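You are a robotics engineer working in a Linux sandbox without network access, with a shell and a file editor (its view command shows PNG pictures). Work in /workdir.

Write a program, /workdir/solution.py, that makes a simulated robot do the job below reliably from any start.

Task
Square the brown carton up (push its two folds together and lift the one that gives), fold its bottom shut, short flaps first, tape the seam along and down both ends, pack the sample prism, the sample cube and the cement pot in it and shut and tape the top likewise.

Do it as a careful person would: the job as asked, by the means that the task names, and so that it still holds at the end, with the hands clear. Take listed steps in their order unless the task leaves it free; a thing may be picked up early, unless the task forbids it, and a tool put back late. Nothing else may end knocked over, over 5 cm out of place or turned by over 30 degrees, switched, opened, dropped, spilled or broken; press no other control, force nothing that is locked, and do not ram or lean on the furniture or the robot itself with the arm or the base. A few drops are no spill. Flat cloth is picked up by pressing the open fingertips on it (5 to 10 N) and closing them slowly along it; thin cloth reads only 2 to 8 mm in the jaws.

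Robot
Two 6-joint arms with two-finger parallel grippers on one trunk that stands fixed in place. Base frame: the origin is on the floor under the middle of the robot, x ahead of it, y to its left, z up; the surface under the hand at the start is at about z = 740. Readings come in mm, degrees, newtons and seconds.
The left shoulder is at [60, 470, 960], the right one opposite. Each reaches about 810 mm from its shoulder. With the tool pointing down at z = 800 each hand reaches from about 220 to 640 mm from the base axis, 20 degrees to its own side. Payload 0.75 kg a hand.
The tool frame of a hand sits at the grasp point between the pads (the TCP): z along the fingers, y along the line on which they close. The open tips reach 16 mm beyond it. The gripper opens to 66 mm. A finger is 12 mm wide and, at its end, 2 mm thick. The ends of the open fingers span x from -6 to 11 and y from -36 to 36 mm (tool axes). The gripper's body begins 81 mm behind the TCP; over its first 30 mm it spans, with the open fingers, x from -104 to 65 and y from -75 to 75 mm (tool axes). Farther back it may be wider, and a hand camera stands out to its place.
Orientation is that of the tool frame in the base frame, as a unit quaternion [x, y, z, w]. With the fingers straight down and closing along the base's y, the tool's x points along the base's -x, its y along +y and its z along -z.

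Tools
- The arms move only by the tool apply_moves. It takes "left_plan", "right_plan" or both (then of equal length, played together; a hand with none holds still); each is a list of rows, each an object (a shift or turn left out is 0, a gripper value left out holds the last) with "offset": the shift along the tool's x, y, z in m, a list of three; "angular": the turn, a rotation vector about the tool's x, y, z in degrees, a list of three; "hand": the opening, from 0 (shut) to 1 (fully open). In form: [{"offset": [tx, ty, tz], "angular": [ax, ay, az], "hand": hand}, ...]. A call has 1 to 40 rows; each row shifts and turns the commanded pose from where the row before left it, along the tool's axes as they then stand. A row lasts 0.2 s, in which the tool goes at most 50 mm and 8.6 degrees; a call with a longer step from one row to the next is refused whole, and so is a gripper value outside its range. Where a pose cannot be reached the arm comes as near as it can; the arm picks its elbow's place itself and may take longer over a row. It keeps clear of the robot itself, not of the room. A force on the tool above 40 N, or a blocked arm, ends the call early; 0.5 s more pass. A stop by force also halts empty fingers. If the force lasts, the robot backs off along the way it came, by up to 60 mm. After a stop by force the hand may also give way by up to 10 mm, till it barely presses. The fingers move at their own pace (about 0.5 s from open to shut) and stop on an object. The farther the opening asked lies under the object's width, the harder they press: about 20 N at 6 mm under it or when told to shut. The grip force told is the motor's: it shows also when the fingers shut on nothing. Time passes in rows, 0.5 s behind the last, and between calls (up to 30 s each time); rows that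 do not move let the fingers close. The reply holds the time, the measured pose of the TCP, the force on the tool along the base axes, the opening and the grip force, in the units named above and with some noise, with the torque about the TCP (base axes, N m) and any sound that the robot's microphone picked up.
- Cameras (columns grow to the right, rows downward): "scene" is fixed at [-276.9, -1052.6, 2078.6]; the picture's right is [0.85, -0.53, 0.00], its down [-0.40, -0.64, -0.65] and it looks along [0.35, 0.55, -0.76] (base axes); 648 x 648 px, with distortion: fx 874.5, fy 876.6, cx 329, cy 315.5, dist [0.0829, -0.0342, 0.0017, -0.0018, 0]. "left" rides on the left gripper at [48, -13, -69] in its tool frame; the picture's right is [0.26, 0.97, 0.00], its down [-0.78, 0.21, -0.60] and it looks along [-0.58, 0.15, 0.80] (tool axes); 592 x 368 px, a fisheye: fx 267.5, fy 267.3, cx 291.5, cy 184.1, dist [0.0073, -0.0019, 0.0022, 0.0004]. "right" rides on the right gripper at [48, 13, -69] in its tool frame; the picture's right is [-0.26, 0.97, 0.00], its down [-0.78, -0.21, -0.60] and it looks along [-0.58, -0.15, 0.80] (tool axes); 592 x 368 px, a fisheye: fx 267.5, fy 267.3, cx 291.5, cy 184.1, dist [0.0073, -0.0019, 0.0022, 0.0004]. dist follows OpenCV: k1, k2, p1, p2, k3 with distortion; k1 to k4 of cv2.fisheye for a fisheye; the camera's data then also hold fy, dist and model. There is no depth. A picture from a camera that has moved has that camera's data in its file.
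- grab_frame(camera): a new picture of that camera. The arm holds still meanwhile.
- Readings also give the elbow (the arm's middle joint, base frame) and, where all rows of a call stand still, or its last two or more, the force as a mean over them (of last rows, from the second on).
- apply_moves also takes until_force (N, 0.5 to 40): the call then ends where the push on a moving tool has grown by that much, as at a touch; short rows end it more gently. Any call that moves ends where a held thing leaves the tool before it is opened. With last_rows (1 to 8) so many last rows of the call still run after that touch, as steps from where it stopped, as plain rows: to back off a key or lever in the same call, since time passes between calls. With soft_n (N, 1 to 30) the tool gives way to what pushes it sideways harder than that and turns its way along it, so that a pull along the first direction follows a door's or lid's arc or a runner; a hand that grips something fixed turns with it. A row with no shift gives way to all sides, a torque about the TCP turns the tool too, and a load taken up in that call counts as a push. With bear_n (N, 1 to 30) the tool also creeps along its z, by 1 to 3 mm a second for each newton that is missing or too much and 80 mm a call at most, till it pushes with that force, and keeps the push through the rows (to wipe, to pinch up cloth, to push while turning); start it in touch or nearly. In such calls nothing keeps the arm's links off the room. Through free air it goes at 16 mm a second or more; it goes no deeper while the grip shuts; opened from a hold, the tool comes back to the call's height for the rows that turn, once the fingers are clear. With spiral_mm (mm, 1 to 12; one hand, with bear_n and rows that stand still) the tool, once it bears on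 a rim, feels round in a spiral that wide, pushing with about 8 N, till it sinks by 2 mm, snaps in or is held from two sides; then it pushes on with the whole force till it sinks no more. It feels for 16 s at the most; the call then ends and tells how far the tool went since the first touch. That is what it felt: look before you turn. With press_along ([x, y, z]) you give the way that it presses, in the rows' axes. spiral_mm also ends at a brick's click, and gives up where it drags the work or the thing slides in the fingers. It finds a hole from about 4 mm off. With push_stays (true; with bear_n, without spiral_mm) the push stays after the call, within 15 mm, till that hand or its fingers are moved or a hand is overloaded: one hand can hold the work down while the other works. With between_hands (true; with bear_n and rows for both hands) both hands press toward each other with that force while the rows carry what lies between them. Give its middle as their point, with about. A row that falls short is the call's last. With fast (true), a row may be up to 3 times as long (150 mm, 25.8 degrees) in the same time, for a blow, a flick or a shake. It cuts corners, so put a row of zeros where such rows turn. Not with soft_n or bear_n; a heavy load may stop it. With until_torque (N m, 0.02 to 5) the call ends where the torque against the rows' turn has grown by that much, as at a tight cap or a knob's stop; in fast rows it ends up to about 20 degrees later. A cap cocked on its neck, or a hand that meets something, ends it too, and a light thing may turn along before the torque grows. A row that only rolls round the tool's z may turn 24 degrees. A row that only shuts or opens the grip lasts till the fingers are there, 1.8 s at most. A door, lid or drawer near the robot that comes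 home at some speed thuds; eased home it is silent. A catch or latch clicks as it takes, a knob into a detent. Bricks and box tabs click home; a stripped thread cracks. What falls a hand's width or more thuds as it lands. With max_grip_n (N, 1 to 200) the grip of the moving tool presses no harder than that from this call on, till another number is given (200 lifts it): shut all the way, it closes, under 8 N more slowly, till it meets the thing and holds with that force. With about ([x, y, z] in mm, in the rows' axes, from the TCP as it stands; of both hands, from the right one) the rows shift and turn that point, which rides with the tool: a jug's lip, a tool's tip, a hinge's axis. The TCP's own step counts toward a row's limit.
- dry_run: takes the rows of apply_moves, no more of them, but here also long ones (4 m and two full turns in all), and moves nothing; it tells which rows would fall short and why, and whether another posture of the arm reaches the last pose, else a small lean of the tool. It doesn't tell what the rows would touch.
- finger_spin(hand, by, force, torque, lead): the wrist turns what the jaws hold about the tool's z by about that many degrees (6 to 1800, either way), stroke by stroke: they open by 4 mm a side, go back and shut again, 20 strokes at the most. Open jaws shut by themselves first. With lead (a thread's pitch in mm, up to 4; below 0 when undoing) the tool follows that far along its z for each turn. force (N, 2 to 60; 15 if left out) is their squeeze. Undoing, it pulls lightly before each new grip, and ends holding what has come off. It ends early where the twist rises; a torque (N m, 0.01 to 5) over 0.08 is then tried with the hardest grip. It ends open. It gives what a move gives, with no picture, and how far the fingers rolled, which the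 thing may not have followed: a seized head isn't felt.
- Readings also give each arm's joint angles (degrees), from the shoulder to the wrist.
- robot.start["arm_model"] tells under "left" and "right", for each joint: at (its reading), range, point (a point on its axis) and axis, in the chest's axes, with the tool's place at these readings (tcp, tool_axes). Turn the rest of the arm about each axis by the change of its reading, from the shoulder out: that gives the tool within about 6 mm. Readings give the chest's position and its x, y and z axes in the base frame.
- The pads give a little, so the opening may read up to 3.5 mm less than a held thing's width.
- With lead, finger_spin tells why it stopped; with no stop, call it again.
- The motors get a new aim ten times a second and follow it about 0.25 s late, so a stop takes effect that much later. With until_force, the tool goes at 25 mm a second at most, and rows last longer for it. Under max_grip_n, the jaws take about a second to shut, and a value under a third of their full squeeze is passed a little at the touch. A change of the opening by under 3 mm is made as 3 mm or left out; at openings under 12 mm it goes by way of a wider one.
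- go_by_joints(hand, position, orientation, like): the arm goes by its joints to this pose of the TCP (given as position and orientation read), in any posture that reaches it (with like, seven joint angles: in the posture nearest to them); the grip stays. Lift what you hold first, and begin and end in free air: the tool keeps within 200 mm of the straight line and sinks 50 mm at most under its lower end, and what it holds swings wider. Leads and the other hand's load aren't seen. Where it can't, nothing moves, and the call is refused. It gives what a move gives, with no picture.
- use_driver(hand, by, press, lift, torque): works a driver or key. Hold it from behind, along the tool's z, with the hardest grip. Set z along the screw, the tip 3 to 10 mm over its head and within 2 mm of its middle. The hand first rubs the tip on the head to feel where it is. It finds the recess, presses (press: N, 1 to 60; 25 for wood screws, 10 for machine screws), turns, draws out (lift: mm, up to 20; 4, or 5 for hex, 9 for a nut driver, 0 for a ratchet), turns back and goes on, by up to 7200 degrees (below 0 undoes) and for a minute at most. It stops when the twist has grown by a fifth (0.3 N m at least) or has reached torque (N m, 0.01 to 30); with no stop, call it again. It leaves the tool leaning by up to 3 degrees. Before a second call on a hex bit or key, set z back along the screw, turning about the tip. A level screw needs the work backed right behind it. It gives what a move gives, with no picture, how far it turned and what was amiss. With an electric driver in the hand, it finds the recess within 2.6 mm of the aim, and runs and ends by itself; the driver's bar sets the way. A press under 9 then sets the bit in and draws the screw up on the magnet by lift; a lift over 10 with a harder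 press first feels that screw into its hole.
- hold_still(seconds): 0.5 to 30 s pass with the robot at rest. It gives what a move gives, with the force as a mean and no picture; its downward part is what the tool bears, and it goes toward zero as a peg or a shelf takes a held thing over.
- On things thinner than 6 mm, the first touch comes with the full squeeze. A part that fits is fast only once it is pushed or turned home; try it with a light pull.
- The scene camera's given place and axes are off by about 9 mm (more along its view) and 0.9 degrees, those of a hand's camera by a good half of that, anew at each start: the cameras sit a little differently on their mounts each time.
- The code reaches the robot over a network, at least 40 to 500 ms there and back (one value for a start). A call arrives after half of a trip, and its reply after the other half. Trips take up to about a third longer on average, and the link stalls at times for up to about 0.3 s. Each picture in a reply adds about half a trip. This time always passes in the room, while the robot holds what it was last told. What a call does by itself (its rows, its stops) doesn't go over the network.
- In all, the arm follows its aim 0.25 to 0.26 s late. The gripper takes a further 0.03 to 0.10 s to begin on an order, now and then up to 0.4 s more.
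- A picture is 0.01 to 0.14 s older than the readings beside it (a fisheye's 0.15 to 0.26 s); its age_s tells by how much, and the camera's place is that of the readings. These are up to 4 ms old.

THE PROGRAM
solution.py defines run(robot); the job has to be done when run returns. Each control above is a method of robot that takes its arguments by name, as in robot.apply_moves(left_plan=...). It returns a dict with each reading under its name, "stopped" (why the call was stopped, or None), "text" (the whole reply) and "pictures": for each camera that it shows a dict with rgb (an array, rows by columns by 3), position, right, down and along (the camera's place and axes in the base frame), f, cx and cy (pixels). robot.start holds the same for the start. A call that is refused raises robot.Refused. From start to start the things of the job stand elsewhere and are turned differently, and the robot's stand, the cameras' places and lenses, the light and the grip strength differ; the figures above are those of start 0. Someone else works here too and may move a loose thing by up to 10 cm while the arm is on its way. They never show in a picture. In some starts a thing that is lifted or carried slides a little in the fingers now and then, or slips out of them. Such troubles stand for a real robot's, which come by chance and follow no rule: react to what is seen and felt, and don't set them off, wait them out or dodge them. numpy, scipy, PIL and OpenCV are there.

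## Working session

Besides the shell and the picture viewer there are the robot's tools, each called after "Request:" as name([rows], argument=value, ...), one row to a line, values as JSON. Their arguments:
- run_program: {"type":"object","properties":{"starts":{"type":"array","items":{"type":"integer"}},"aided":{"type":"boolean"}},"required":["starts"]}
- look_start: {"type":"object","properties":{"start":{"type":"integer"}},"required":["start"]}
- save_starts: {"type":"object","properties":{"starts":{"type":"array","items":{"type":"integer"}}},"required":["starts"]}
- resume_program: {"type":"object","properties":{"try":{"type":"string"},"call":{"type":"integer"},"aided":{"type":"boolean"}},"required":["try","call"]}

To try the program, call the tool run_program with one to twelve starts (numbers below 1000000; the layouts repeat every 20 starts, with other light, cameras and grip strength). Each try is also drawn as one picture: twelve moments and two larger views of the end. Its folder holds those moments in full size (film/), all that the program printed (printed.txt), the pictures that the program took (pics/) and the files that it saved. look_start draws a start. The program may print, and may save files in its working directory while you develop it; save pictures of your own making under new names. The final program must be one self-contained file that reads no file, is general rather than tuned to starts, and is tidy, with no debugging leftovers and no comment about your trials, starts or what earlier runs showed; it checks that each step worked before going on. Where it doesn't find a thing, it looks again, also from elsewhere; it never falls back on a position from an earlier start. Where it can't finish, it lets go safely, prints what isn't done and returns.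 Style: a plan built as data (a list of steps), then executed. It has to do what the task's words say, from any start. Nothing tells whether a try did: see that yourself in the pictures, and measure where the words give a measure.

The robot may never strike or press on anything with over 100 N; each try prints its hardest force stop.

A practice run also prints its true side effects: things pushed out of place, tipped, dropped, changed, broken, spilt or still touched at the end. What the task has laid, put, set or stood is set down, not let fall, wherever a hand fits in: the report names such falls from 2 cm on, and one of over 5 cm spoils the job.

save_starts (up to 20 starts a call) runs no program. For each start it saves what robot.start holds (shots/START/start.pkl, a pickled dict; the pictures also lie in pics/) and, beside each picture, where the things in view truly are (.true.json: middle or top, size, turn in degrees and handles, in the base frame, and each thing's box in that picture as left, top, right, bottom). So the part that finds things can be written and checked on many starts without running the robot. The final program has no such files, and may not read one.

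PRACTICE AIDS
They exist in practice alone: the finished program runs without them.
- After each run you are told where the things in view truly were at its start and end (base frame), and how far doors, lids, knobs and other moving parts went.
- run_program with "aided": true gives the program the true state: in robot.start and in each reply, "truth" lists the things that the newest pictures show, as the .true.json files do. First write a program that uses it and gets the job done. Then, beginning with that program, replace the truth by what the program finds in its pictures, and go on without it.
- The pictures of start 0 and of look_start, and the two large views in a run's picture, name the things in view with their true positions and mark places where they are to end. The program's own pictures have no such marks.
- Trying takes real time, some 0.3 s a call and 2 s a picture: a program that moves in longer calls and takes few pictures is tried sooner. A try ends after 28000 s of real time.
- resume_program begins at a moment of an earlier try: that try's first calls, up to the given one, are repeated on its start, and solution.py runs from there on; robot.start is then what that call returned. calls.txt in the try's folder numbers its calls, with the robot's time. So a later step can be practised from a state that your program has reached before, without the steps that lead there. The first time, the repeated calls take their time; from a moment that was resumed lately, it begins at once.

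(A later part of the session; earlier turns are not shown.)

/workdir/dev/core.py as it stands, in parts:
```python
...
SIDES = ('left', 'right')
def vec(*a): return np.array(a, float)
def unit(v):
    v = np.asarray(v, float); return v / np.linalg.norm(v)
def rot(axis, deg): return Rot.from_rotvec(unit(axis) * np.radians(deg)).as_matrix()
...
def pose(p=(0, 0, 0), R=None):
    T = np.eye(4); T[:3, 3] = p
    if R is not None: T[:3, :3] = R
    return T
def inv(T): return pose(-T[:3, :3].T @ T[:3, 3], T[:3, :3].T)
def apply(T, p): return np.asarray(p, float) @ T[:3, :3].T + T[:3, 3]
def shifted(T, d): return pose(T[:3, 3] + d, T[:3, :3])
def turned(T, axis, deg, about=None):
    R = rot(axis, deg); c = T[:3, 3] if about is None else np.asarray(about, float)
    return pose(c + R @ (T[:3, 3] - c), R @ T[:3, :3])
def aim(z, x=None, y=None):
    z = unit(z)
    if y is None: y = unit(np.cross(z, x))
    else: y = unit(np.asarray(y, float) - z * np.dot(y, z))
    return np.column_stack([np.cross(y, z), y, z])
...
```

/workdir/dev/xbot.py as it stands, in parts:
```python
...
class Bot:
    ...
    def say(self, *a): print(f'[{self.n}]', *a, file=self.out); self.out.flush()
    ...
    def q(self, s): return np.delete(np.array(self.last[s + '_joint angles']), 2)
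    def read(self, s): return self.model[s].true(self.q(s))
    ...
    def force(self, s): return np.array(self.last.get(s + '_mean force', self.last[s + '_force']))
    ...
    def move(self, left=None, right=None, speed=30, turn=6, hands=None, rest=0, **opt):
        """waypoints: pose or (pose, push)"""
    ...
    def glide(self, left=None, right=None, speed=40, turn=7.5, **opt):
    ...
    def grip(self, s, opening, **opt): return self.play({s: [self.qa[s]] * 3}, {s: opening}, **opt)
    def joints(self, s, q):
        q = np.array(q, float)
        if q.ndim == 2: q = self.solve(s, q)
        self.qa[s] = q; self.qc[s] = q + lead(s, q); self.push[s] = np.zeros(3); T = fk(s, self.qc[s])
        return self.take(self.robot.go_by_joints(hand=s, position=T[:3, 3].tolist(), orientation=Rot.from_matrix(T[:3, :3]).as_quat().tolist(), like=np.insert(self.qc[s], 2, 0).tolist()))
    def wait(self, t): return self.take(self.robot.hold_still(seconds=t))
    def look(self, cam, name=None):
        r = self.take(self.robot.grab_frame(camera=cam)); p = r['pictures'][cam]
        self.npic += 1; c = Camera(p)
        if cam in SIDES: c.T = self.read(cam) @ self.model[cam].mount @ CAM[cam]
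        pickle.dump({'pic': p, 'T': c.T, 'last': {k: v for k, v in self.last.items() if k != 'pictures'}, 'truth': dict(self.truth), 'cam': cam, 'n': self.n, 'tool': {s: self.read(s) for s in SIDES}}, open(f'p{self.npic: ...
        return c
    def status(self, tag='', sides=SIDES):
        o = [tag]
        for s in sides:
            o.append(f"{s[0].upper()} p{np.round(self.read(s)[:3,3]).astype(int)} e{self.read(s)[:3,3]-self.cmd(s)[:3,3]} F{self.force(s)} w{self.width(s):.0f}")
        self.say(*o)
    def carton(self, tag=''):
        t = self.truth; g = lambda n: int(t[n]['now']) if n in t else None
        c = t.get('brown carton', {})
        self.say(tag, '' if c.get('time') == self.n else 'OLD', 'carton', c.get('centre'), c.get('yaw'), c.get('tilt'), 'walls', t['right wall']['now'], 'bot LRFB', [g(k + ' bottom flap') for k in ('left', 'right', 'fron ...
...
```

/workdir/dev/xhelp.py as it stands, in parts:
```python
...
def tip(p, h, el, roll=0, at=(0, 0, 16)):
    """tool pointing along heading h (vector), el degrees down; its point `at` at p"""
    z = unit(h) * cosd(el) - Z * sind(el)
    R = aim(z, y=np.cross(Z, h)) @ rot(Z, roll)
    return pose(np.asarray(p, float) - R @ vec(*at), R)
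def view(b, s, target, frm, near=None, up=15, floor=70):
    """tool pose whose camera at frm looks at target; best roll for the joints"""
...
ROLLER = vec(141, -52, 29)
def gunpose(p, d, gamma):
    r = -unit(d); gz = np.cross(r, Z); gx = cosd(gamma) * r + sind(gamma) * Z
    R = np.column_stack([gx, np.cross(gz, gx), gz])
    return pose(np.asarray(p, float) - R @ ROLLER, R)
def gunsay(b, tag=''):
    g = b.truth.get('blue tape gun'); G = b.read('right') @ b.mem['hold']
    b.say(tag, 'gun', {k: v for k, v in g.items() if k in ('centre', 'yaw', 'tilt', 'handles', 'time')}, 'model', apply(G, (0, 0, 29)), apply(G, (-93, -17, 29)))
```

Request:
run_program(starts=[14], aided=true)

```text
start 14: the program ran to its end; ended at 42 s after 31 calls; force stops 0; side effects: sp gun is still touched; picture: runs/018_start14/film.png
truly, at the start (base frame, mm): brown carton middle [400.0, -165.0, 742.0], turned -90.0 degrees; sample prism middle [536.0, 168.0, 760.0], turned -50.0 degrees; brown carton inside top [350.0, -165.0, 828.0], turned -90.0 degrees; sample cube middle [318.0, 72.0, 765.0], turned -53.0 degrees; cement pot middle [417.0, 162.0, 763.0], turned 175.0 degrees; brown carton back wall middle [400.0, -335.0, 752.0], turned to 178.0 degrees (shut 90.0, open 0.0); brown carton right wall middle [400.0, -370.0, 745.0], turned to 2.0 degrees (shut 90.0, open 0.0); brown carton back top flap middle [499.0, -335.0, 752.0], turned to 0.0 degrees (shut 90.0, open 0.0); brown carton back bottom flap middle [301.0, -335.0, 752.0], turned to 0.0 degrees (shut 90.0, open 0.0); brown carton right top flap middle [495.0, -370.0, 745.0], turned to -0.0 degrees (shut 90.0, open 0.0); brown carton right bottom flap middle [305.0, -370.0, 745.0], turned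 to -0.0 degrees (shut 90.0, open 0.0); brown carton left wall middle [400.0, -130.0, 749.0], turned to 2.0 degrees (shut 90.0, open 0.0); brown carton front top flap middle [499.0, -165.0, 742.0], turned to 0.0 degrees (shut 90.0, open 0.0); brown carton front bottom flap middle [301.0, -165.0, 742.0], turned to 0.0 degrees (shut 90.0, open 0.0); brown carton left top flap middle [495.0, -130.0, 749.0], turned to 0.0 degrees (shut 90.0, open 0.0); brown carton left bottom flap middle [305.0, -130.0, 749.0], turned to 0.0 degrees (shut 90.0, open 0.0)
truly, at the end (base frame, mm): sample prism middle [536.0, 168.0, 760.0], turned -50.0 degrees; brown carton inside top [350.0, -165.0, 828.0], turned -90.0 degrees; sample cube middle [318.0, 72.0, 765.0], turned -53.0 degrees; cement pot middle [417.0, 162.0, 763.0], turned 175.0 degrees; blue tape gun middle [384.0, -538.0, 878.0], turned 30.0 degrees; brown carton left wall middle [400.0, -130.0, 749.0], turned to 2.0 degrees (shut 90.0, open 0.0); brown carton left bottom flap middle [305.0, -130.0, 749.0], turned to 0.0 degrees (shut 90.0, open 0.0); brown carton left top flap middle [495.0, -130.0, 749.0], turned to 0.0 degrees (shut 90.0, open 0.0); brown carton right bottom flap middle [305.0, -370.0, 745.0], turned to -0.0 degrees (shut 90.0, open 0.0); brown carton front bottom flap middle [301.0, -165.0, 742.0], turned to 0.0 degrees (shut 90.0, open 0.0); brown carton front top flap middle [499.0, -165.0, 742.0], turned to 0.0 degrees (shut 90.0, open 0.0); brown carton right wall middle [400.0, -370.0, 745.0], turned to 2.0 degrees (shut 90.0, open 0.0); brown carton back bottom flap middle [301.0, -335.0, 752.0], turned to 0.0 degrees (shut 90.0, open 0.0); brown carton back wall middle [400.0, -335.0, 752.0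], turned to 178.0 degrees (shut 90.0, open 0.0); brown carton right top flap middle [495.0, -370.0, 745.0], turned to -0.0 degrees (shut 90.0, open 0.0); brown carton back top flap middle [499.0, -335.0, 752.0], turned to 0.0 degrees (shut 90.0, open 0.0)
truly, parts that move: brown carton back wall turns from 90 (shut) to 0 (open) degrees: 178 at the start, 178 to 178 on the way, 178 at the end; brown carton right wall turns from 90 (shut) to 0 (open) degrees: 2 at the start, 2 to 2 on the way, 2 at the end; brown carton back top flap turns from 90 (shut) to 0 (open) degrees: 0 at the start, 0 to 0 on the way, 0 at the end; brown carton back bottom flap turns from 90 (shut) to 0 (open) degrees: 0 at the start, 0 to 0 on the way, 0 at the end; brown carton right top flap turns from 90 (shut) to 0 (open) degrees: -0 at the start, -0 to -0 on the way, -0 at the end; brown carton right bottom flap turns from 90 (shut) to 0 (open) degrees: -0 at the start, -0 to -0 on the way, -0 at the end; brown carton left wall turns from 90 (shut) to 0 (open) degrees: 2 at the start, 2 to 2 on the way, 2 at the end; brown carton front top flap turns from 90 (shut) to 0 (open) degrees: 0 at the start, 0 to 0 on the way, 0 at the end
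```

```bash
cd /workdir; dev/lg | cut -c1-220; python3 dev/show.py 18 c4 x0.75
```

```text
[4] at R p[ 361 -634  765] e[ 1.4 -1.   2. ] F[ 0.6 -0.8  1.4] w66
[8] shut R p[ 361 -635  764] e[ 1.2 -1.8  1.9] F[-1.   1.1  4. ] w22
[8]  gun {'centre': [414.0, -607.0, 769.0], 'yaw': 10.0, 'tilt': 0, 'handles': [[325.0, -641.0, 769.0]], 'time': 8} model [ 414. -606.  769.] [ 325.4 -638.9  769. ]
[10] up R p[ 355 -630  854] e[-4.5  3.  -8.5] F[ 0.6 -0.1 -7.8] w22
[12]  gun {'centre': [411.0, -601.0, 838.0], 'yaw': 11.0, 'tilt': 20, 'handles': [[327.0, -635.0, 870.0]], 'time': 12} model [ 408.1 -600.5  857.8] [ 319.9 -634.7  859.4]
[12] [-0.24, 0.22, -0.04]
[13] turned R p[ 442 -555  992] e[-1.   0.4 -1.6] F[ 0.   0.3 -2.7] w22
[16]  gun {'centre': [496.0, -541.0, 959.0], 'yaw': 26.0, 'tilt': 102, 'handles': [[424.0, -571.0, 1013.0]], 'time': 16} model [ 495.4 -559.9  963.6] [ 419.  -559.3 1019.3]
[17] z770 R p[ 443 -554  934] e[0.2 1.  0.9] F[ 0.2 -0.4 -2.5] w22
[17]  gun {'centre': [498.0, -541.0, 902.0], 'yaw': 26.0, 'tilt': 103, 'handles': [[425.0, -571.0, 955.0]], 'time': 17} model [ 496.4 -559.   905.8] [ 420.2 -559.   961.8]
[18] z760 R p[ 444 -555  924] e[0.4 0.2 0.1] F[ 0.2 -0.4 -2.7] w22
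[18]  gun {'centre': [498.0, -541.0, 891.0], 'yaw': 26.0, 'tilt': 103, 'handles': [[425.0, -571.0, 945.0]], 'time': 18} model [ 496.6 -560.1  895. ] [ 420.4 -559.7  951. ]
[19] z750 R p[ 443 -555  916] e[0.3 0.5 2.6] F[-1.1  0.3  1.8] w22
[19]  gun {'centre': [499.0, -541.0, 886.0], 'yaw': 25.0, 'tilt': 102, 'handles': [[424.0, -571.0, 936.0]], 'time': 19} model [ 497.8 -559.5  889.8] [ 419.3 -559.4  942.5]
[20] z745 R p[ 444 -555  913] e[1.1 0.5 4.7] F[-3.1  1.6  3.9] w22
[20]  gun {'centre': [500.0, -540.0, 884.0], 'yaw': 25.0, 'tilt': 102, 'handles': [[424.0, -571.0, 933.0]], 'time': 20} model [ 499.1 -559.2  888. ] [ 419.5 -559.6  939.1]
[21] z740 R p[ 444 -555  910] e[1.1 0.8 6.8] F[-2.6  0.5  5.6] w22
[21]  gun {'centre': [500.0, -540.0, 883.0], 'yaw': 25.0, 'tilt': 102, 'handles': [[423.0, -571.0, 929.0]], 'time': 21} model [ 499.5 -558.7  886.1] [ 419.1 -559.4  935.8]
[25] x540 R p[ 428 -556  904] e[ 4.5 -0.3  0.9] F[ 4.1 -2.2  1.1] w22
[25]  gun {'centre': [485.0, -540.0, 879.0], 'yaw': 26.0, 'tilt': 103, 'handles': [[406.0, -573.0, 922.0]], 'time': 25} model [ 483.2 -560.1  880.7] [ 402.2 -560.5  929.6]
[26] x520 R p[ 407 -555  904] e[3.9 0.4 0.9] F[ 3.9 -2.5  0.4] w22
[26]  gun {'centre': [464.0, -539.0, 879.0], 'yaw': 27.0, 'tilt': 105, 'handles': [[386.0, -573.0, 922.0]], 'time': 26} model [ 462.3 -559.3  880.2] [ 381.9 -559.8  929.9]
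[27] x480 R p[ 367 -556  903] e[ 3.9 -1.  -0.4] F[ 3.6 -2.1 -0.3] w22
[27]  gun {'centre': [424.0, -539.0, 878.0], 'yaw': 29.0, 'tilt': 107, 'handles': [[346.0, -575.0, 920.0]], 'time': 27} model [ 422.2 -561.   878.7] [ 341.9 -561.1  928.6]
[28] x440 R p[ 327 -556  903] e[ 4.3 -0.3 -0.1] F[ 3.4 -2.4 -0.4] w22
[28]  gun {'centre': [384.0, -538.0, 878.0], 'yaw': 30.0, 'tilt': 107, 'handles': [[307.0, -575.0, 920.0]], 'time': 28} model [ 382.5 -560.1  878.7] [ 302.4 -560.4  929. ]
```

View /workdir/tmp/s.png

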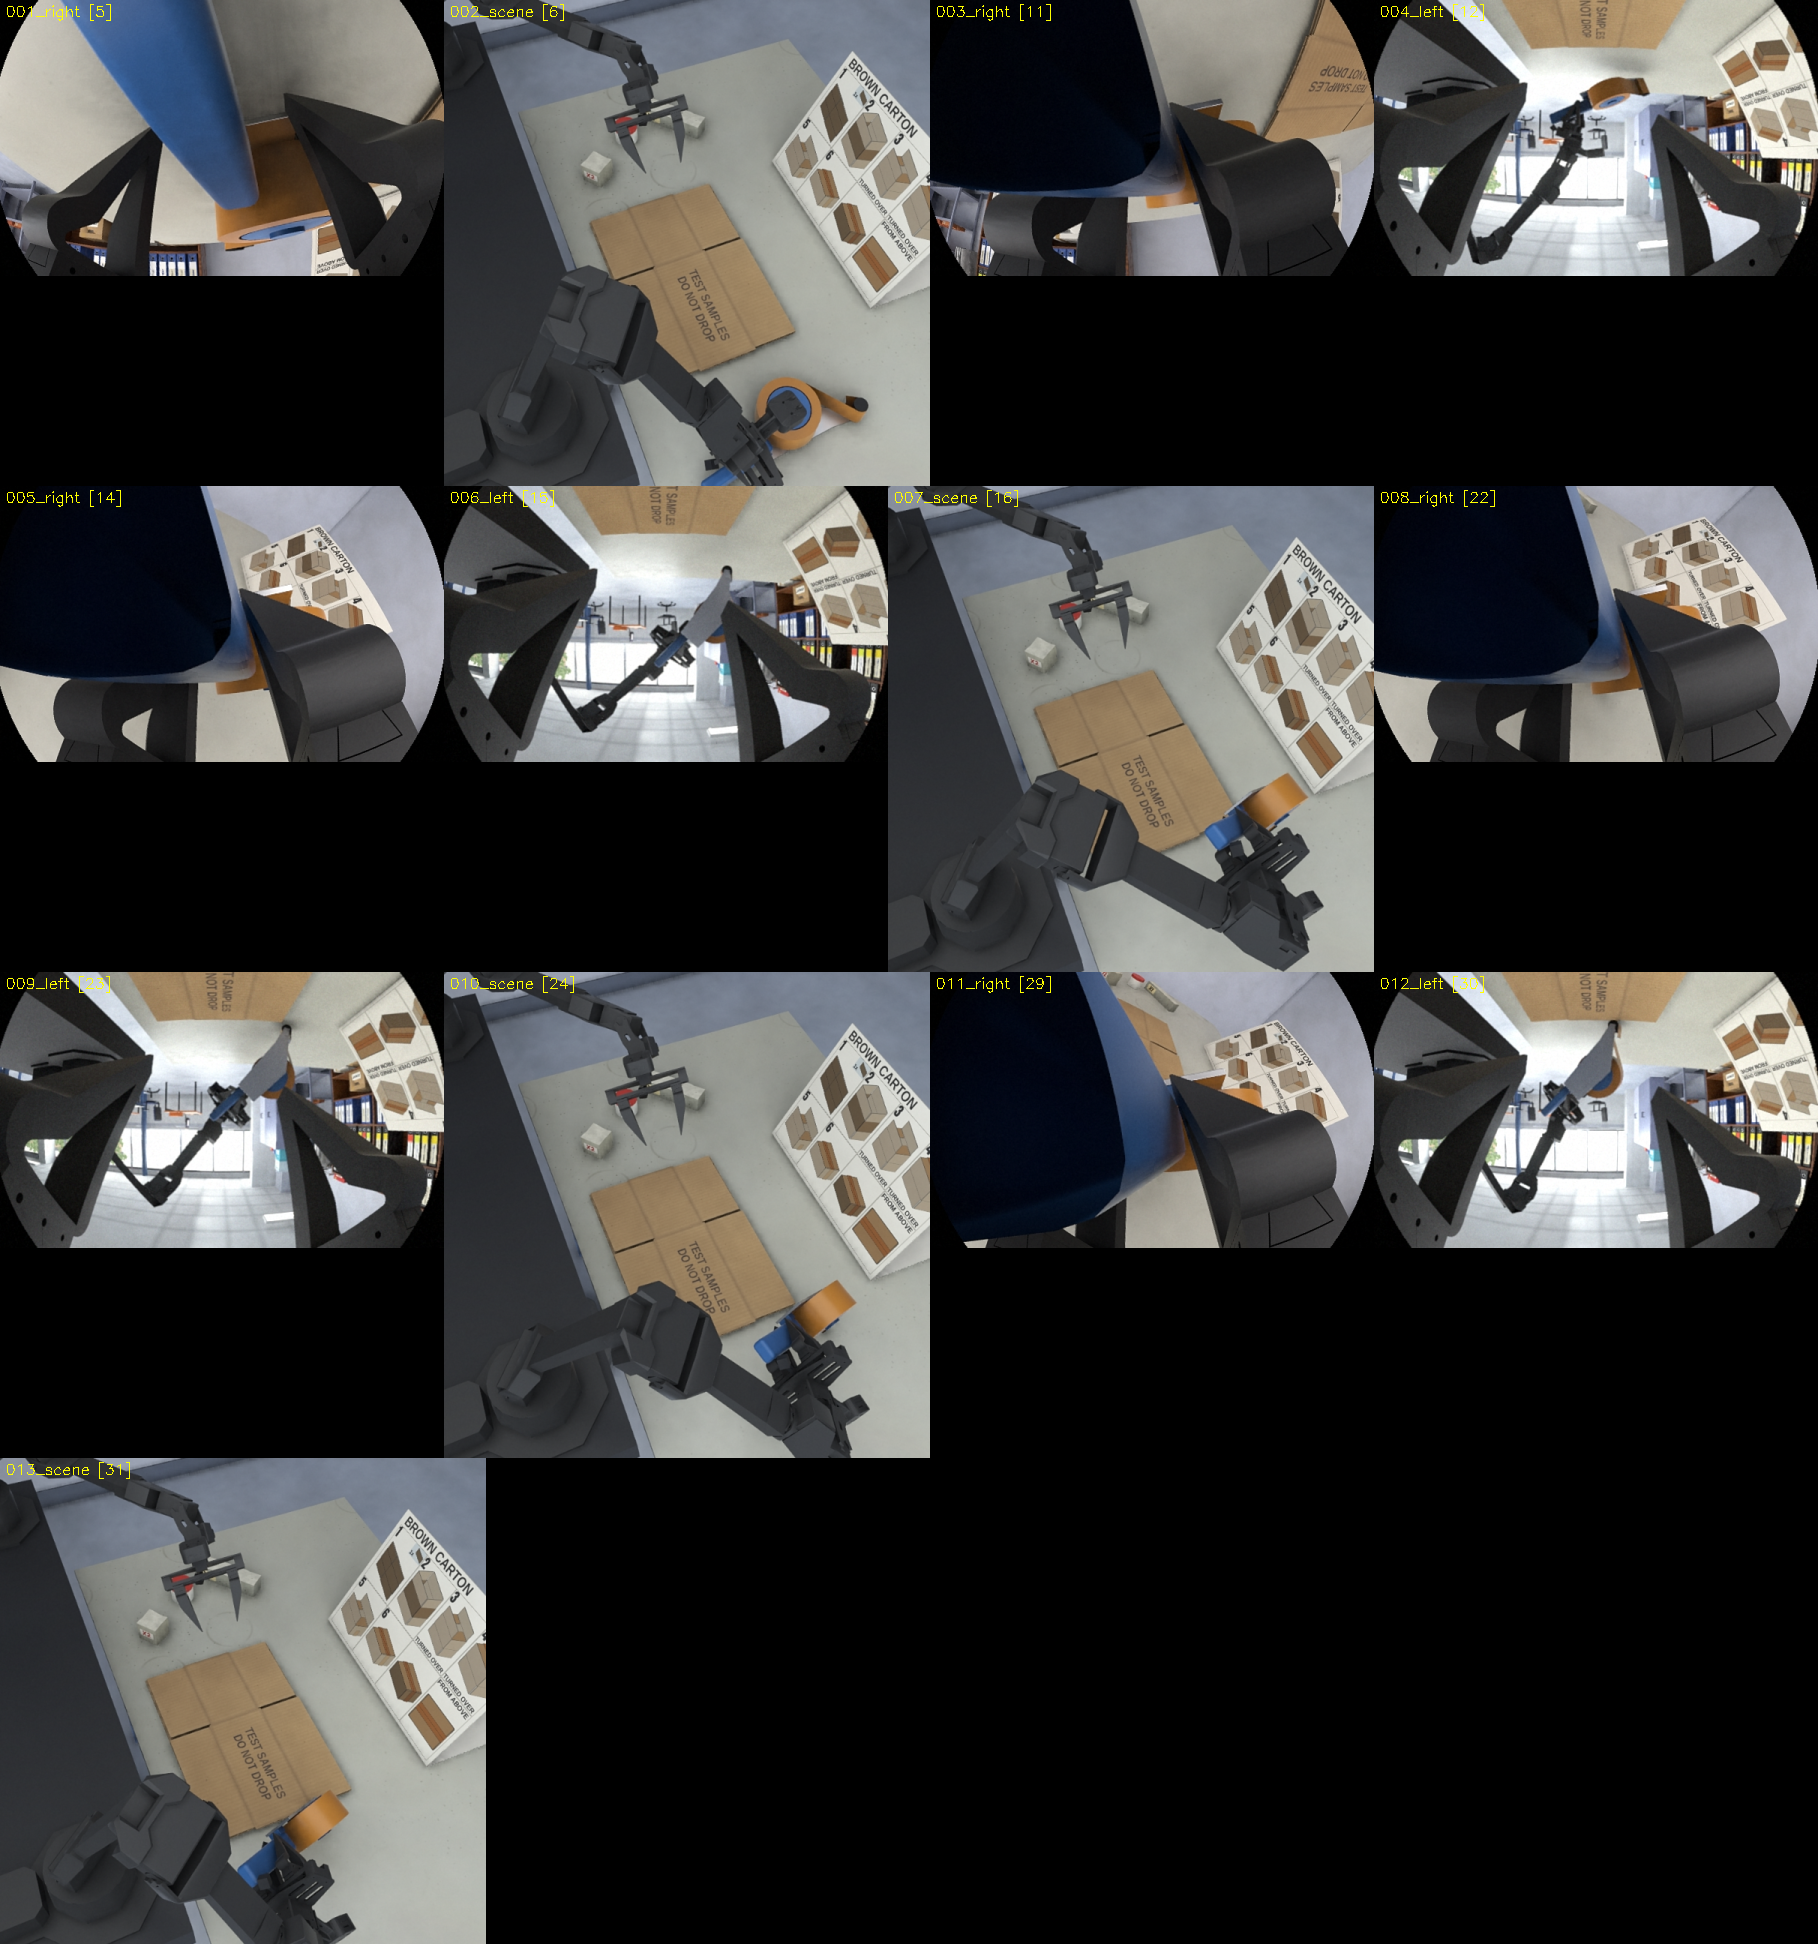

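```bash
cd /workdir
cat > dev/x11.py <<'E'
START = 14
def main(b):
    for s in SIDES: b.joints(s, b.q(s) + vec(0, -5, 0, 0, 0, 0))
    G = pose((414, -606, 740), rot(Z, 10)); gx = G[:3, 0]
    T = tip(apply(G, (-92, -17, 25)), -gx, 90, at=(2, 0, 0))
    b.glide(right=shifted(T, 120*Z), left=view(b, 'left', vec(350, -600, 900), vec(450, -120, 980))); b.move(right=T, rest=2); b.status('at', ['right'])
    b.look('right')
    b.grip('right', 0, max_grip_n=8); b.wait(1); b.status('shut', ['right']); b.say(b.last['right_gripper_force'])
    b.mem['hold'] = inv(b.read('right')) @ G; gunsay(b)
    for h in (50, 100, 150, 200, 250, 290):
        b.move(right=shifted(T, h*Z), speed=10, rest=2); b.status('up', ['right']); gunsay(b)
    b.look('right'); b.look('left'); b.look('scene')
    b.grip('right', 0, max_grip_n=200); b.wait(1); b.status('shut', ['right']); b.say(b.last['right_gripper_force']); gunsay(b)
    for a in (15, 30, -15, -30, 0):
        b.move(right=turned(shifted(T, 300*Z), G[:3, 1], a), turn=3, rest=2); b.status(f'turn {a}', ['right']); gunsay(b)
E
dev/go x11.py
```

```text
(no output)
```

Request:
run_program(starts=[14], aided=true)

```text
start 14: the program ran to its end; ended at 43 s after 23 calls; force stops 0; side effects: sp gun is still touched; picture: runs/019_start14/film.png
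truly, at the start (base frame, mm): brown carton middle [400.0, -165.0, 742.0], turned -90.0 degrees; sample prism middle [536.0, 168.0, 760.0], turned -50.0 degrees; brown carton inside top [350.0, -165.0, 828.0], turned -90.0 degrees; sample cube middle [318.0, 72.0, 765.0], turned -53.0 degrees; cement pot middle [417.0, 162.0, 763.0], turned 175.0 degrees; brown carton back wall middle [400.0, -335.0, 752.0], turned to 178.0 degrees (shut 90.0, open 0.0); brown carton right wall middle [400.0, -370.0, 745.0], turned to 2.0 degrees (shut 90.0, open 0.0); brown carton back top flap middle [499.0, -335.0, 752.0], turned to 0.0 degrees (shut 90.0, open 0.0); brown carton back bottom flap middle [301.0, -335.0, 752.0], turned to 0.0 degrees (shut 90.0, open 0.0); brown carton right top flap middle [495.0, -370.0, 745.0], turned to -0.0 degrees (shut 90.0, open 0.0); brown carton right bottom flap middle [305.0, -370.0, 745.0], turned to -0.0 degrees (shut 90.0, open 0.0); brown carton left wall middle [400.0, -130.0, 749.0], turned to 2.0 degrees (shut 90.0, open 0.0); brown carton front top flap middle [499.0, -165.0, 742.0], turned to 0.0 degrees (shut 90.0, open 0.0); brown carton front bottom flap middle [301.0, -165.0, 742.0], turned to 0.0 degrees (shut 90.0, open 0.0); brown carton left top flap middle [495.0, -130.0, 749.0], turned to 0.0 degrees (shut 90.0, open 0.0); brown carton left bottom flap middle [305.0, -130.0, 749.0], turned to 0.0 degrees (shut 90.0, open 0.0)
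truly, at the end (base frame, mm): sample prism middle [536.0, 168.0, 760.0], turned -50.0 degrees; brown carton inside top [350.0, -165.0, 828.0], turned -90.0 degrees; sample cube middle [318.0, 72.0, 765.0], turned -53.0 degrees; cement pot middle [417.0, 162.0, 763.0], turned 175.0 degrees; blue tape gun middle [323.0, -622.0, 960.0], turned -169.0 degrees; brown carton left wall middle [400.0, -130.0, 749.0], turned to 2.0 degrees (shut 90.0, open 0.0); brown carton left top flap middle [495.0, -130.0, 749.0], turned to 0.0 degrees (shut 90.0, open 0.0); brown carton front top flap middle [499.0, -165.0, 742.0], turned to 0.0 degrees (shut 90.0, open 0.0); brown carton left bottom flap middle [305.0, -130.0, 749.0], turned to 0.0 degrees (shut 90.0, open 0.0); brown carton front bottom flap middle [301.0, -165.0, 742.0], turned to 0.0 degrees (shut 90.0, open 0.0); brown carton back wall middle [400.0, -335.0, 752.0], turned to 178.0 degrees (shut 90.0, open 0.0); brown carton back top flap middle [499.0, -335.0, 752.0], turned to 0.0 degrees (shut 90.0, open 0.0); brown carton back bottom flap middle [301.0, -335.0, 752.0], turned to 0.0 degrees (shut 90.0, open 0.0); brown carton right wall middle [400.0, -370.0, 745.0], turned to 2.0 degrees (shut 90.0, open 0.0); brown carton right top flap middle [495.0, -370.0, 745.0], turned to -0.0 degrees (shut 90.0, open 0.0); brown carton right bottom flap middle [305.0, -370.0, 745.0], turned to -0.0 degrees (shut 90.0, open 0.0)
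truly, parts that move: brown carton back wall turns from 90 (shut) to 0 (open) degrees: 178 at the start, 178 to 178 on the way, 178 at the end; brown carton right wall turns from 90 (shut) to 0 (open) degrees: 2 at the start, 2 to 2 on the way, 2 at the end; brown carton back top flap turns from 90 (shut) to 0 (open) degrees: 0 at the start, 0 to 0 on the way, 0 at the end; brown carton back bottom flap turns from 90 (shut) to 0 (open) degrees: 0 at the start, 0 to 0 on the way, 0 at the end; brown carton right top flap turns from 90 (shut) to 0 (open) degrees: -0 at the start, -0 to -0 on the way, -0 at the end; brown carton right bottom flap turns from 90 (shut) to 0 (open) degrees: -0 at the start, -0 to -0 on the way, -0 at the end; brown carton left wall turns from 90 (shut) to 0 (open) degrees: 2 at the start, 2 to 2 on the way, 2 at the end; brown carton front top flap turns from 90 (shut) to 0 (open) degrees: 0 at the start, 0 to 0 on the way, 0 at the end
```

```bash
cd /workdir; dev/lg | cut -c1-130; python3 dev/show.py 19 left right c3
```

```text
[4] at R p[ 327 -640  767] e[ 2.9 -0.7  2.1] F[ 0.9 -0.4  1.2] w66
[7] shut R p[ 326 -639  765] e[ 1.2 -0.3  0.4] F[1.  0.3 3.1] w22
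[7] 9.5
[7]  gun {'centre': [414.0, -606.0, 769.0], 'yaw': 10.0, 'tilt': 0, 'handles': [[325.0, -639.0, 769.0]], 'time': 7} model [ 414. -
[8] up R p[ 321 -637  809] e[-3.8  2.  -5.9] F[ 0.2 -0.  -6. ] w23
[8]  gun {'centre': [409.0, -601.0, 792.0], 'yaw': 10.0, 'tilt': 13, 'handles': [[322.0, -635.0, 812.0]], 'time': 8} model [ 409.1
[9] up R p[ 321 -637  858] e[-3.2  2.3 -7. ] F[ 0.4  0.1 -5.8] w23
[9]  gun {'centre': [406.0, -602.0, 821.0], 'yaw': 11.0, 'tilt': 25, 'handles': [[326.0, -634.0, 861.0]], 'time': 9} model [ 409.7
[10] up R p[ 323 -638  909] e[-1.6  0.9 -6.4] F[ 0.7 -0.3 -5.3] w23
[10]  gun {'centre': [398.0, -604.0, 851.0], 'yaw': 11.0, 'tilt': 40, 'handles': [[332.0, -635.0, 912.0]], 'time': 10} model [ 411
[11] up R p[ 323 -638  957] e[-1.6  0.7 -7.9] F[ 0.6  0.1 -5.3] w23
[11]  gun {'centre': [379.0, -608.0, 877.0], 'yaw': 11.0, 'tilt': 59, 'handles': [[337.0, -634.0, 958.0]], 'time': 11} model [ 411
[12] up R p[ 322 -639 1008] e[-2.   0.2 -7.3] F[ 1.  -0.5 -6.5] w22
[12]  gun {'centre': [329.0, -621.0, 904.0], 'yaw': -169.0, 'tilt': 98, 'handles': [[344.0, -635.0, 997.0]], 'time': 12} model [ 4
[13] up R p[ 324 -640 1047] e[-0.3 -0.7 -8.1] F[ 0.9 -0.3 -6.6] w22
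[13]  gun {'centre': [330.0, -622.0, 943.0], 'yaw': -168.0, 'tilt': 98, 'handles': [[346.0, -636.0, 1036.0]], 'time': 13} model [ 
[18] shut R p[ 324 -640 1048] e[-0.3 -1.2 -7. ] F[ 1.7 -1.1 -5.2] w22
[18] 31.3
[18]  gun {'centre': [330.0, -623.0, 945.0], 'yaw': -166.0, 'tilt': 98, 'handles': [[346.0, -637.0, 1037.0]], 'time': 18} model [ 
[19] turn 15 R p[ 323 -639 1064] e[-1.4  0.2 -1. ] F[-4.   1.3 -6.2] w22
[19]  gun {'centre': [305.0, -627.0, 962.0], 'yaw': -167.0, 'tilt': 112, 'handles': [[343.0, -636.0, 1049.0]], 'time': 19} model [
[20] turn 30 R p[ 323 -638 1064] e[-1.   0.7 -1.3] F[-4.3  1.4 -6.2] w22
[20]  gun {'centre': [290.0, -627.0, 965.0], 'yaw': -171.0, 'tilt': 120, 'handles': [[339.0, -636.0, 1046.0]], 'time': 20} model [
[21] turn -15 R p[ 325 -641 1061] e[ 0.8 -1.7 -3.6] F[ 3.6 -2.4 -2.2] w22
[21]  gun {'centre': [366.0, -616.0, 966.0], 'yaw': 11.0, 'tilt': 77, 'handles': [[348.0, -637.0, 1057.0]], 'time': 21} model [ 41
[22] turn -30 R p[ 325 -641 1061] e[ 0.1 -1.9 -4. ] F[ 2.8 -2.8 -2.4] w22
[22]  gun {'centre': [374.0, -615.0, 971.0], 'yaw': 10.0, 'tilt': 72, 'handles': [[349.0, -636.0, 1060.0]], 'time': 22} model [ 39
[23] turn 0 R p[ 323 -639 1063] e[-1.9  0.1 -1.5] F[-3.2  1.5 -6.4] w22
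[23]  gun {'centre': [323.0, -622.0, 960.0], 'yaw': -169.0, 'tilt': 102, 'handles': [[345.0, -635.0, 1052.0]], 'time': 23} model [
```

View /workdir/tmp/s.png

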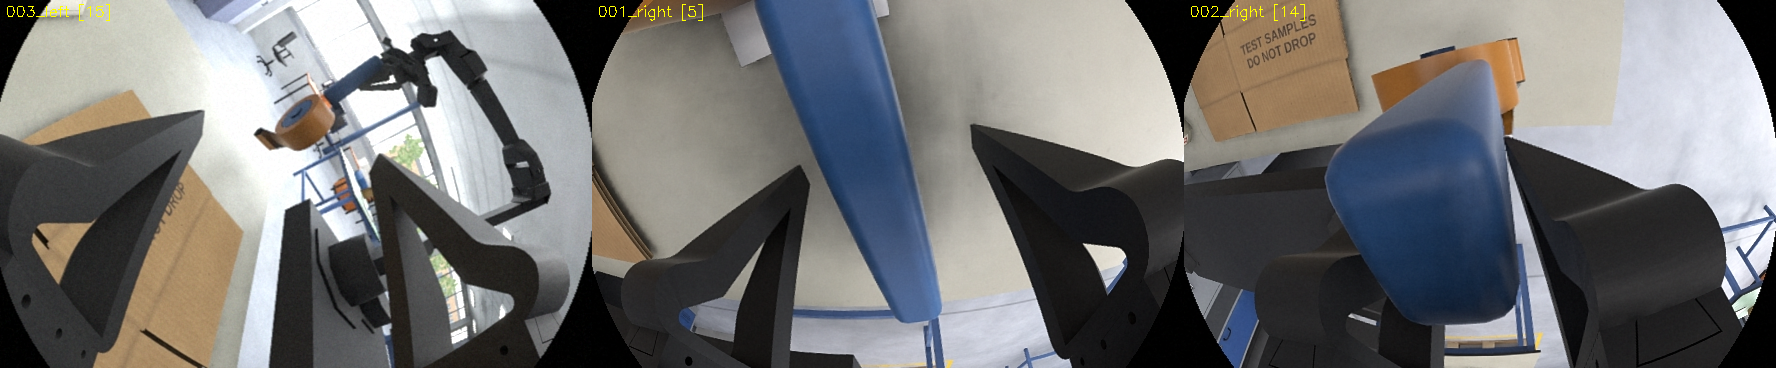

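```bash
cd /workdir; cat >> dev/xhelp.py <<'E'
def truehold(b):
    """gun in the right tool, from the truth; gy is taken along the closing axis"""
    g = b.truth['blue tape gun']; T = b.read('right'); c = apply(inv(T), g['centre']); h = apply(inv(T), g['handles'][0])
    gy = Y * np.sign(b.mem['hold'][1, 1]); d = c - h; gx = unit(d - gy * (d @ gy))
    R = np.column_stack([gx, gy, np.cross(gx, gy)])
    b.mem['hold'] = pose(c - R @ vec(0, 0, 29), R)
    b.say('hold: handle at', h, 'pivot', round(np.degrees(np.arctan2(gx[0], gx[2])), 1), 'in plane', round(np.degrees(np.arcsin(d @ gy / 94.5) - np.arcsin(17 / 94.5)), 1), 'roller', apply(T @ b.mem['hold'], ROLLER), 'F', b.force('right'), '' if g['time'] == b.n else 'OLD')
E
cat > dev/x11.py <<'E'
START = 14
def main(b):
    for s in SIDES: b.joints(s, b.q(s) + vec(0, -5, 0, 0, 0, 0))
    G = pose((414, -606, 740), rot(Z, 10)); gx = G[:3, 0]
    T = tip(apply(G, (-90, -17, 39)), -gx, 90, at=(2, 0, 0))
    L = tip((400, -90, 747), -Y, 50, roll=0)
    b.glide(right=shifted(T, 120*Z), left=shifted(L, 100*Z)); b.move(right=T, left=(L, -5*Z), rest=2); b.status('at')
    b.grip('right', 0, max_grip_n=12); b.wait(1); b.status('shut', ['right'])
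    b.mem['hold'] = inv(b.read('right')) @ G; truehold(b)
    for h in (50, 150, 220, 290):
        b.move(right=shifted(T, h*Z), speed=10, rest=2); truehold(b)
    b.grip('right', 0, max_grip_n=200); b.wait(1); b.look('right'); truehold(b)
    W = lambda y, z, g: gunpose((400, y, z), -Y, g) @ inv(b.mem['hold'])
    b.move(right=W(-250, 800, -60), speed=15, turn=3, rest=2); b.look('right'); b.look('left'); truehold(b)
    for z in (775, 765, 760, 755):
        b.move(right=W(-250, z, -60), speed=8, rest=3); truehold(b)
    b.look('right'); b.look('left')
    for y in (-260, -280, -320, -380):
        b.move(right=W(y, 755, -60), speed=8, rest=3); truehold(b); b.carton()
    b.look('right'); b.look('left'); b.look('scene')
E
dev/go x11.py
```

```text
Traceback (most recent call last):
  File "<string>", line 254, in run
  File "<string>", line 307, in main
  File "<string>", line 215, in move
  File "<string>", line 168, in solve
RuntimeError: right cannot reach [ 450.9 -537.9 1052.4] z [-0.5  0.1 -0.9] q [ -6.8  31.1  51.8  -6.5 128.7 156. ]
```

```bash
cd /workdir; python3 - <<'E'
s=open('dev/xhelp.py').read()
s=s.replace("""    g = b.truth['blue tape gun']; T = b.read('right'); c""","""    if globals().get('DRY'):
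        if b.read('right')[2, 3] > 1000: b.mem['hold'] = pose((-27, -17, 100), aim(X, x=Z))
        return
    g = b.truth['blue tape gun']; T = b.read('right'); c""")
open('dev/xhelp.py','w').write(s)
s=open('dev/dry.py').read().replace("G = {};","G = {'DRY': 1};"); open('dev/dry.py','w').write(s)
E
dev/go x11.py
```

```text
Traceback (most recent call last):
  File "<string>", line 254, in run
  File "<string>", line 310, in main
  File "<string>", line 215, in move
  File "<string>", line 168, in solve
RuntimeError: right cannot reach [ 387.8 -382.8 1032.3] z [-0.   0.4 -0.9] q [  2.9  -3.5 103.7  20.4  82.2 175.6]
```

```bash
cd /workdir; sed -i 's/gunpose((400, y, z), -Y, g)/gunpose(vec(380, -250, z) + heading(-65) * (-250 - y), heading(-65), g)/' dev/x11.py; dev/go x11.py
```

```text
(no output)
```

Request:
run_program(starts=[14], aided=true)

```text
start 14: the program ran to its end; ended at 49 s after 29 calls; force stops 0; side effects: sp carton left is still touched; sp gun is still touched; picture: runs/020_start14/film.png
truly, at the start (base frame, mm): brown carton middle [400.0, -165.0, 742.0], turned -90.0 degrees; sample prism middle [536.0, 168.0, 760.0], turned -50.0 degrees; brown carton inside top [350.0, -165.0, 828.0], turned -90.0 degrees; sample cube middle [318.0, 72.0, 765.0], turned -53.0 degrees; cement pot middle [417.0, 162.0, 763.0], turned 175.0 degrees; brown carton back wall middle [400.0, -335.0, 752.0], turned to 178.0 degrees (shut 90.0, open 0.0); brown carton right wall middle [400.0, -370.0, 745.0], turned to 2.0 degrees (shut 90.0, open 0.0); brown carton back top flap middle [499.0, -335.0, 752.0], turned to 0.0 degrees (shut 90.0, open 0.0); brown carton back bottom flap middle [301.0, -335.0, 752.0], turned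 to 0.0 degrees (shut 90.0, open 0.0); brown carton right top flap middle [495.0, -370.0, 745.0], turned to -0.0 degrees (shut 90.0, open 0.0); brown carton right bottom flap middle [305.0, -370.0, 745.0], turned to -0.0 degrees (shut 90.0, open 0.0); brown carton left wall middle [400.0, -130.0, 749.0], turned to 2.0 degrees (shut 90.0, open 0.0); brown carton front top flap middle [499.0, -165.0, 742.0], turned to 0.0 degrees (shut 90.0, open 0.0); brown carton front bottom flap middle [301.0, -165.0, 742.0], turned to 0.0 degrees (shut 90.0, open 0.0); brown carton left top flap middle [495.0, -130.0, 749.0], turned to 0.0 degrees (shut 90.0, open 0.0); brown carton left bottom flap middle [305.0, -130.0, 749.0], turned to 0.0 degrees (shut 90.0, open 0.0)
truly, at the end (base frame, mm): brown carton middle [404.0, -171.0, 742.0], turned -90.0 degrees; sample prism middle [536.0, 168.0, 760.0], turned -50.0 degrees; brown carton inside top [354.0, -172.0, 828.0], turned -90.0 degrees; sample cube middle [318.0, 72.0, 765.0], turned -53.0 degrees; cement pot middle [417.0, 162.0, 763.0], turned 175.0 degrees; brown carton left wall middle [404.0, -136.0, 748.0], turned to 2.0 degrees (shut 90.0, open 0.0); brown carton left bottom flap middle [309.0, -137.0, 748.0], turned to 0.0 degrees (shut 90.0, open 0.0); brown carton left top flap middle [499.0, -136.0, 748.0], turned to 0.0 degrees (shut 90.0, open 0.0); blue tape gun middle [443.0, -382.0, 909.0], turned 115.0 degrees; brown carton front bottom flap middle [305.0, -172.0, 742.0], turned to 0.1 degrees (shut 90.0, open 0.0); brown carton front top flap middle [503.0, -171.0, 742.0], turned to 0.1 degrees (shut 90.0, open 0.0); brown carton right top flap middle [500.0, -376.0, 745.0], turned to -0.0 degrees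 (shut 90.0, open 0.0); brown carton back top flap middle [504.0, -341.0, 752.0], turned to 0.0 degrees (shut 90.0, open 0.0); brown carton right wall middle [405.0, -377.0, 745.0], turned to 2.0 degrees (shut 90.0, open 0.0); brown carton back wall middle [405.0, -341.0, 752.0], turned to 178.0 degrees (shut 90.0, open 0.0); brown carton back bottom flap middle [306.0, -342.0, 752.0], turned to 0.0 degrees (shut 90.0, open 0.0)
truly, parts that move: brown carton back wall turns from 90 (shut) to 0 (open) degrees: 178 at the start, 178 to 178 on the way, 178 at the end; brown carton right wall turns from 90 (shut) to 0 (open) degrees: 2 at the start, 2 to 2 on the way, 2 at the end; brown carton back top flap turns from 90 (shut) to 0 (open) degrees: 0 at the start, 0 to 0 on the way, 0 at the end; brown carton back bottom flap turns from 90 (shut) to 0 (open) degrees: 0 at the start, 0 to 0 on the way, 0 at the end; brown carton right top flap turns from 90 (shut) to 0 (open) degrees: -0 at the start, -0 to -0 on the way, -0 at the end; brown carton right bottom flap turns from 90 (shut) to 0 (open) degrees: -0 at the start, -0 to -0 on the way, -0 at the end; brown carton left wall turns from 90 (shut) to 0 (open) degrees: 2 at the start, 2 to 2 on the way, 2 at the end; brown carton front top flap turns from 90 (shut) to 0 (open) degrees: 0 at the start, 0 to 0.1 on the way, 0.1 at the end
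```

```bash
cd /workdir; dev/lg | cut -c1-150; python3 dev/show.py 20 left right c3
```

```text
[4] at L p[400 -81 766] e[ 0.4 -1.   6.5] F[-3.4  6.6 14.9] w66 R p[ 330 -640  781] e[ 3.9 -1.5  2.4] F[ 0.8 -0.7  1.5] w66
[6] shut R p[ 329 -639  779] e[ 2.4 -0.6  0.4] F[0.5 0.4 3.6] w22
[6] hold: handle at [-3.8 -0.1 10.4] pivot 89.9 in plane 0.5 roller [ 562.  -632.3  769.5] F [0.5 0.4 3.6] 
[7] hold: handle at [-3.5 -0.5  9.6] pivot 80.2 in plane 0.4 roller [ 552.6 -628.2  769.8] F [ 0.8  0.3 -5.8] 
[8] hold: handle at [ 0.  -0.2  7.1] pivot 51.8 in plane 0.3 roller [ 508.6 -636.2  766.1] F [ 0.7 -0.1 -5.5] 
[9] hold: handle at [ 4.4 -0.5  6.8] pivot 15.8 in plane -0.1 roller [ 393.  -658.   755.9] F [ 0.6 -0.1 -6.4] 
[10] hold: handle at [ 5.6 -0.3  6.3] pivot 10.7 in plane -0.4 roller [ 374.4 -664.4  822.2] F [ 0.9 -0.8 -6.6] 
[13] hold: handle at [ 5.2 -0.2  6.4] pivot 10.4 in plane -0.3 roller [ 374.2 -664.6  822.2] F [ 0.9 -0.5 -6. ] 
[16] hold: handle at [4.6 0.9 5.7] pivot 10.4 in plane 0.1 roller [ 380.  -255.8  797.6] F [-5.  -0.9 -5.6] 
[17] hold: handle at [4.9 1.5 5.5] pivot 10.5 in plane 0.4 roller [ 384.3 -253.2  775.6] F [ 0.4 -0.5 -2.1] 
[18] hold: handle at [4.9 1.3 5.9] pivot 10.2 in plane -0.0 roller [ 381.6 -253.6  765.7] F [ 0.7 -0.3 -2.3] 
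[19] hold: handle at [4.6 0.7 6.6] pivot 10.0 in plane 0.1 roller [ 380.9 -246.7  765.1] F [ 3.7 -0.3  5.9] 
[20] hold: handle at [4.  1.9 5.4] pivot 9.8 in plane 2.1 roller [ 381.7 -243.5  764.2] F [ 3.8 -0.3  9.7] 
[23] hold: handle at [4.5 1.3 5.5] pivot 9.6 in plane 3.0 roller [ 382.5 -246.1  763.3] F [-2.6  0.7  5.2] 
[23]   carton [404.0, -171.0, 742.0] -90.0 0 walls 2.0 bot LRFB [0, 0, 0, 0] top [0, 0, 0, 0]
[24] hold: handle at [4.5 1.8 4.5] pivot 9.8 in plane 4.3 roller [ 391.2 -265.8  762.4] F [-4.7  0.4  2.9] 
[24]   carton [404.0, -171.0, 742.0] -90.0 0 walls 2.0 bot LRFB [0, 0, 0, 0] top [0, 0, 0, 0]
[25] hold: handle at [4.2 2.  5. ] pivot 9.6 in plane 4.7 roller [ 406.6 -301.7  761.4] F [-5.1  0.9  3.3] 
[25]   carton [404.0, -171.0, 742.0] -90.0 0 walls 2.0 bot LRFB [0, 0, 0, 0] top [0, 0, 0, 0]
[26] hold: handle at [5.2 1.9 5.2] pivot 9.3 in plane 5.9 roller [ 432.  -356.3  761.3] F [-5.5  1.2  2.9] 
[26]   carton [404.0, -171.0, 742.0] -90.0 0 walls 2.0 bot LRFB [0, 0, 0, 0] top [0, 0, 0, 0]
```

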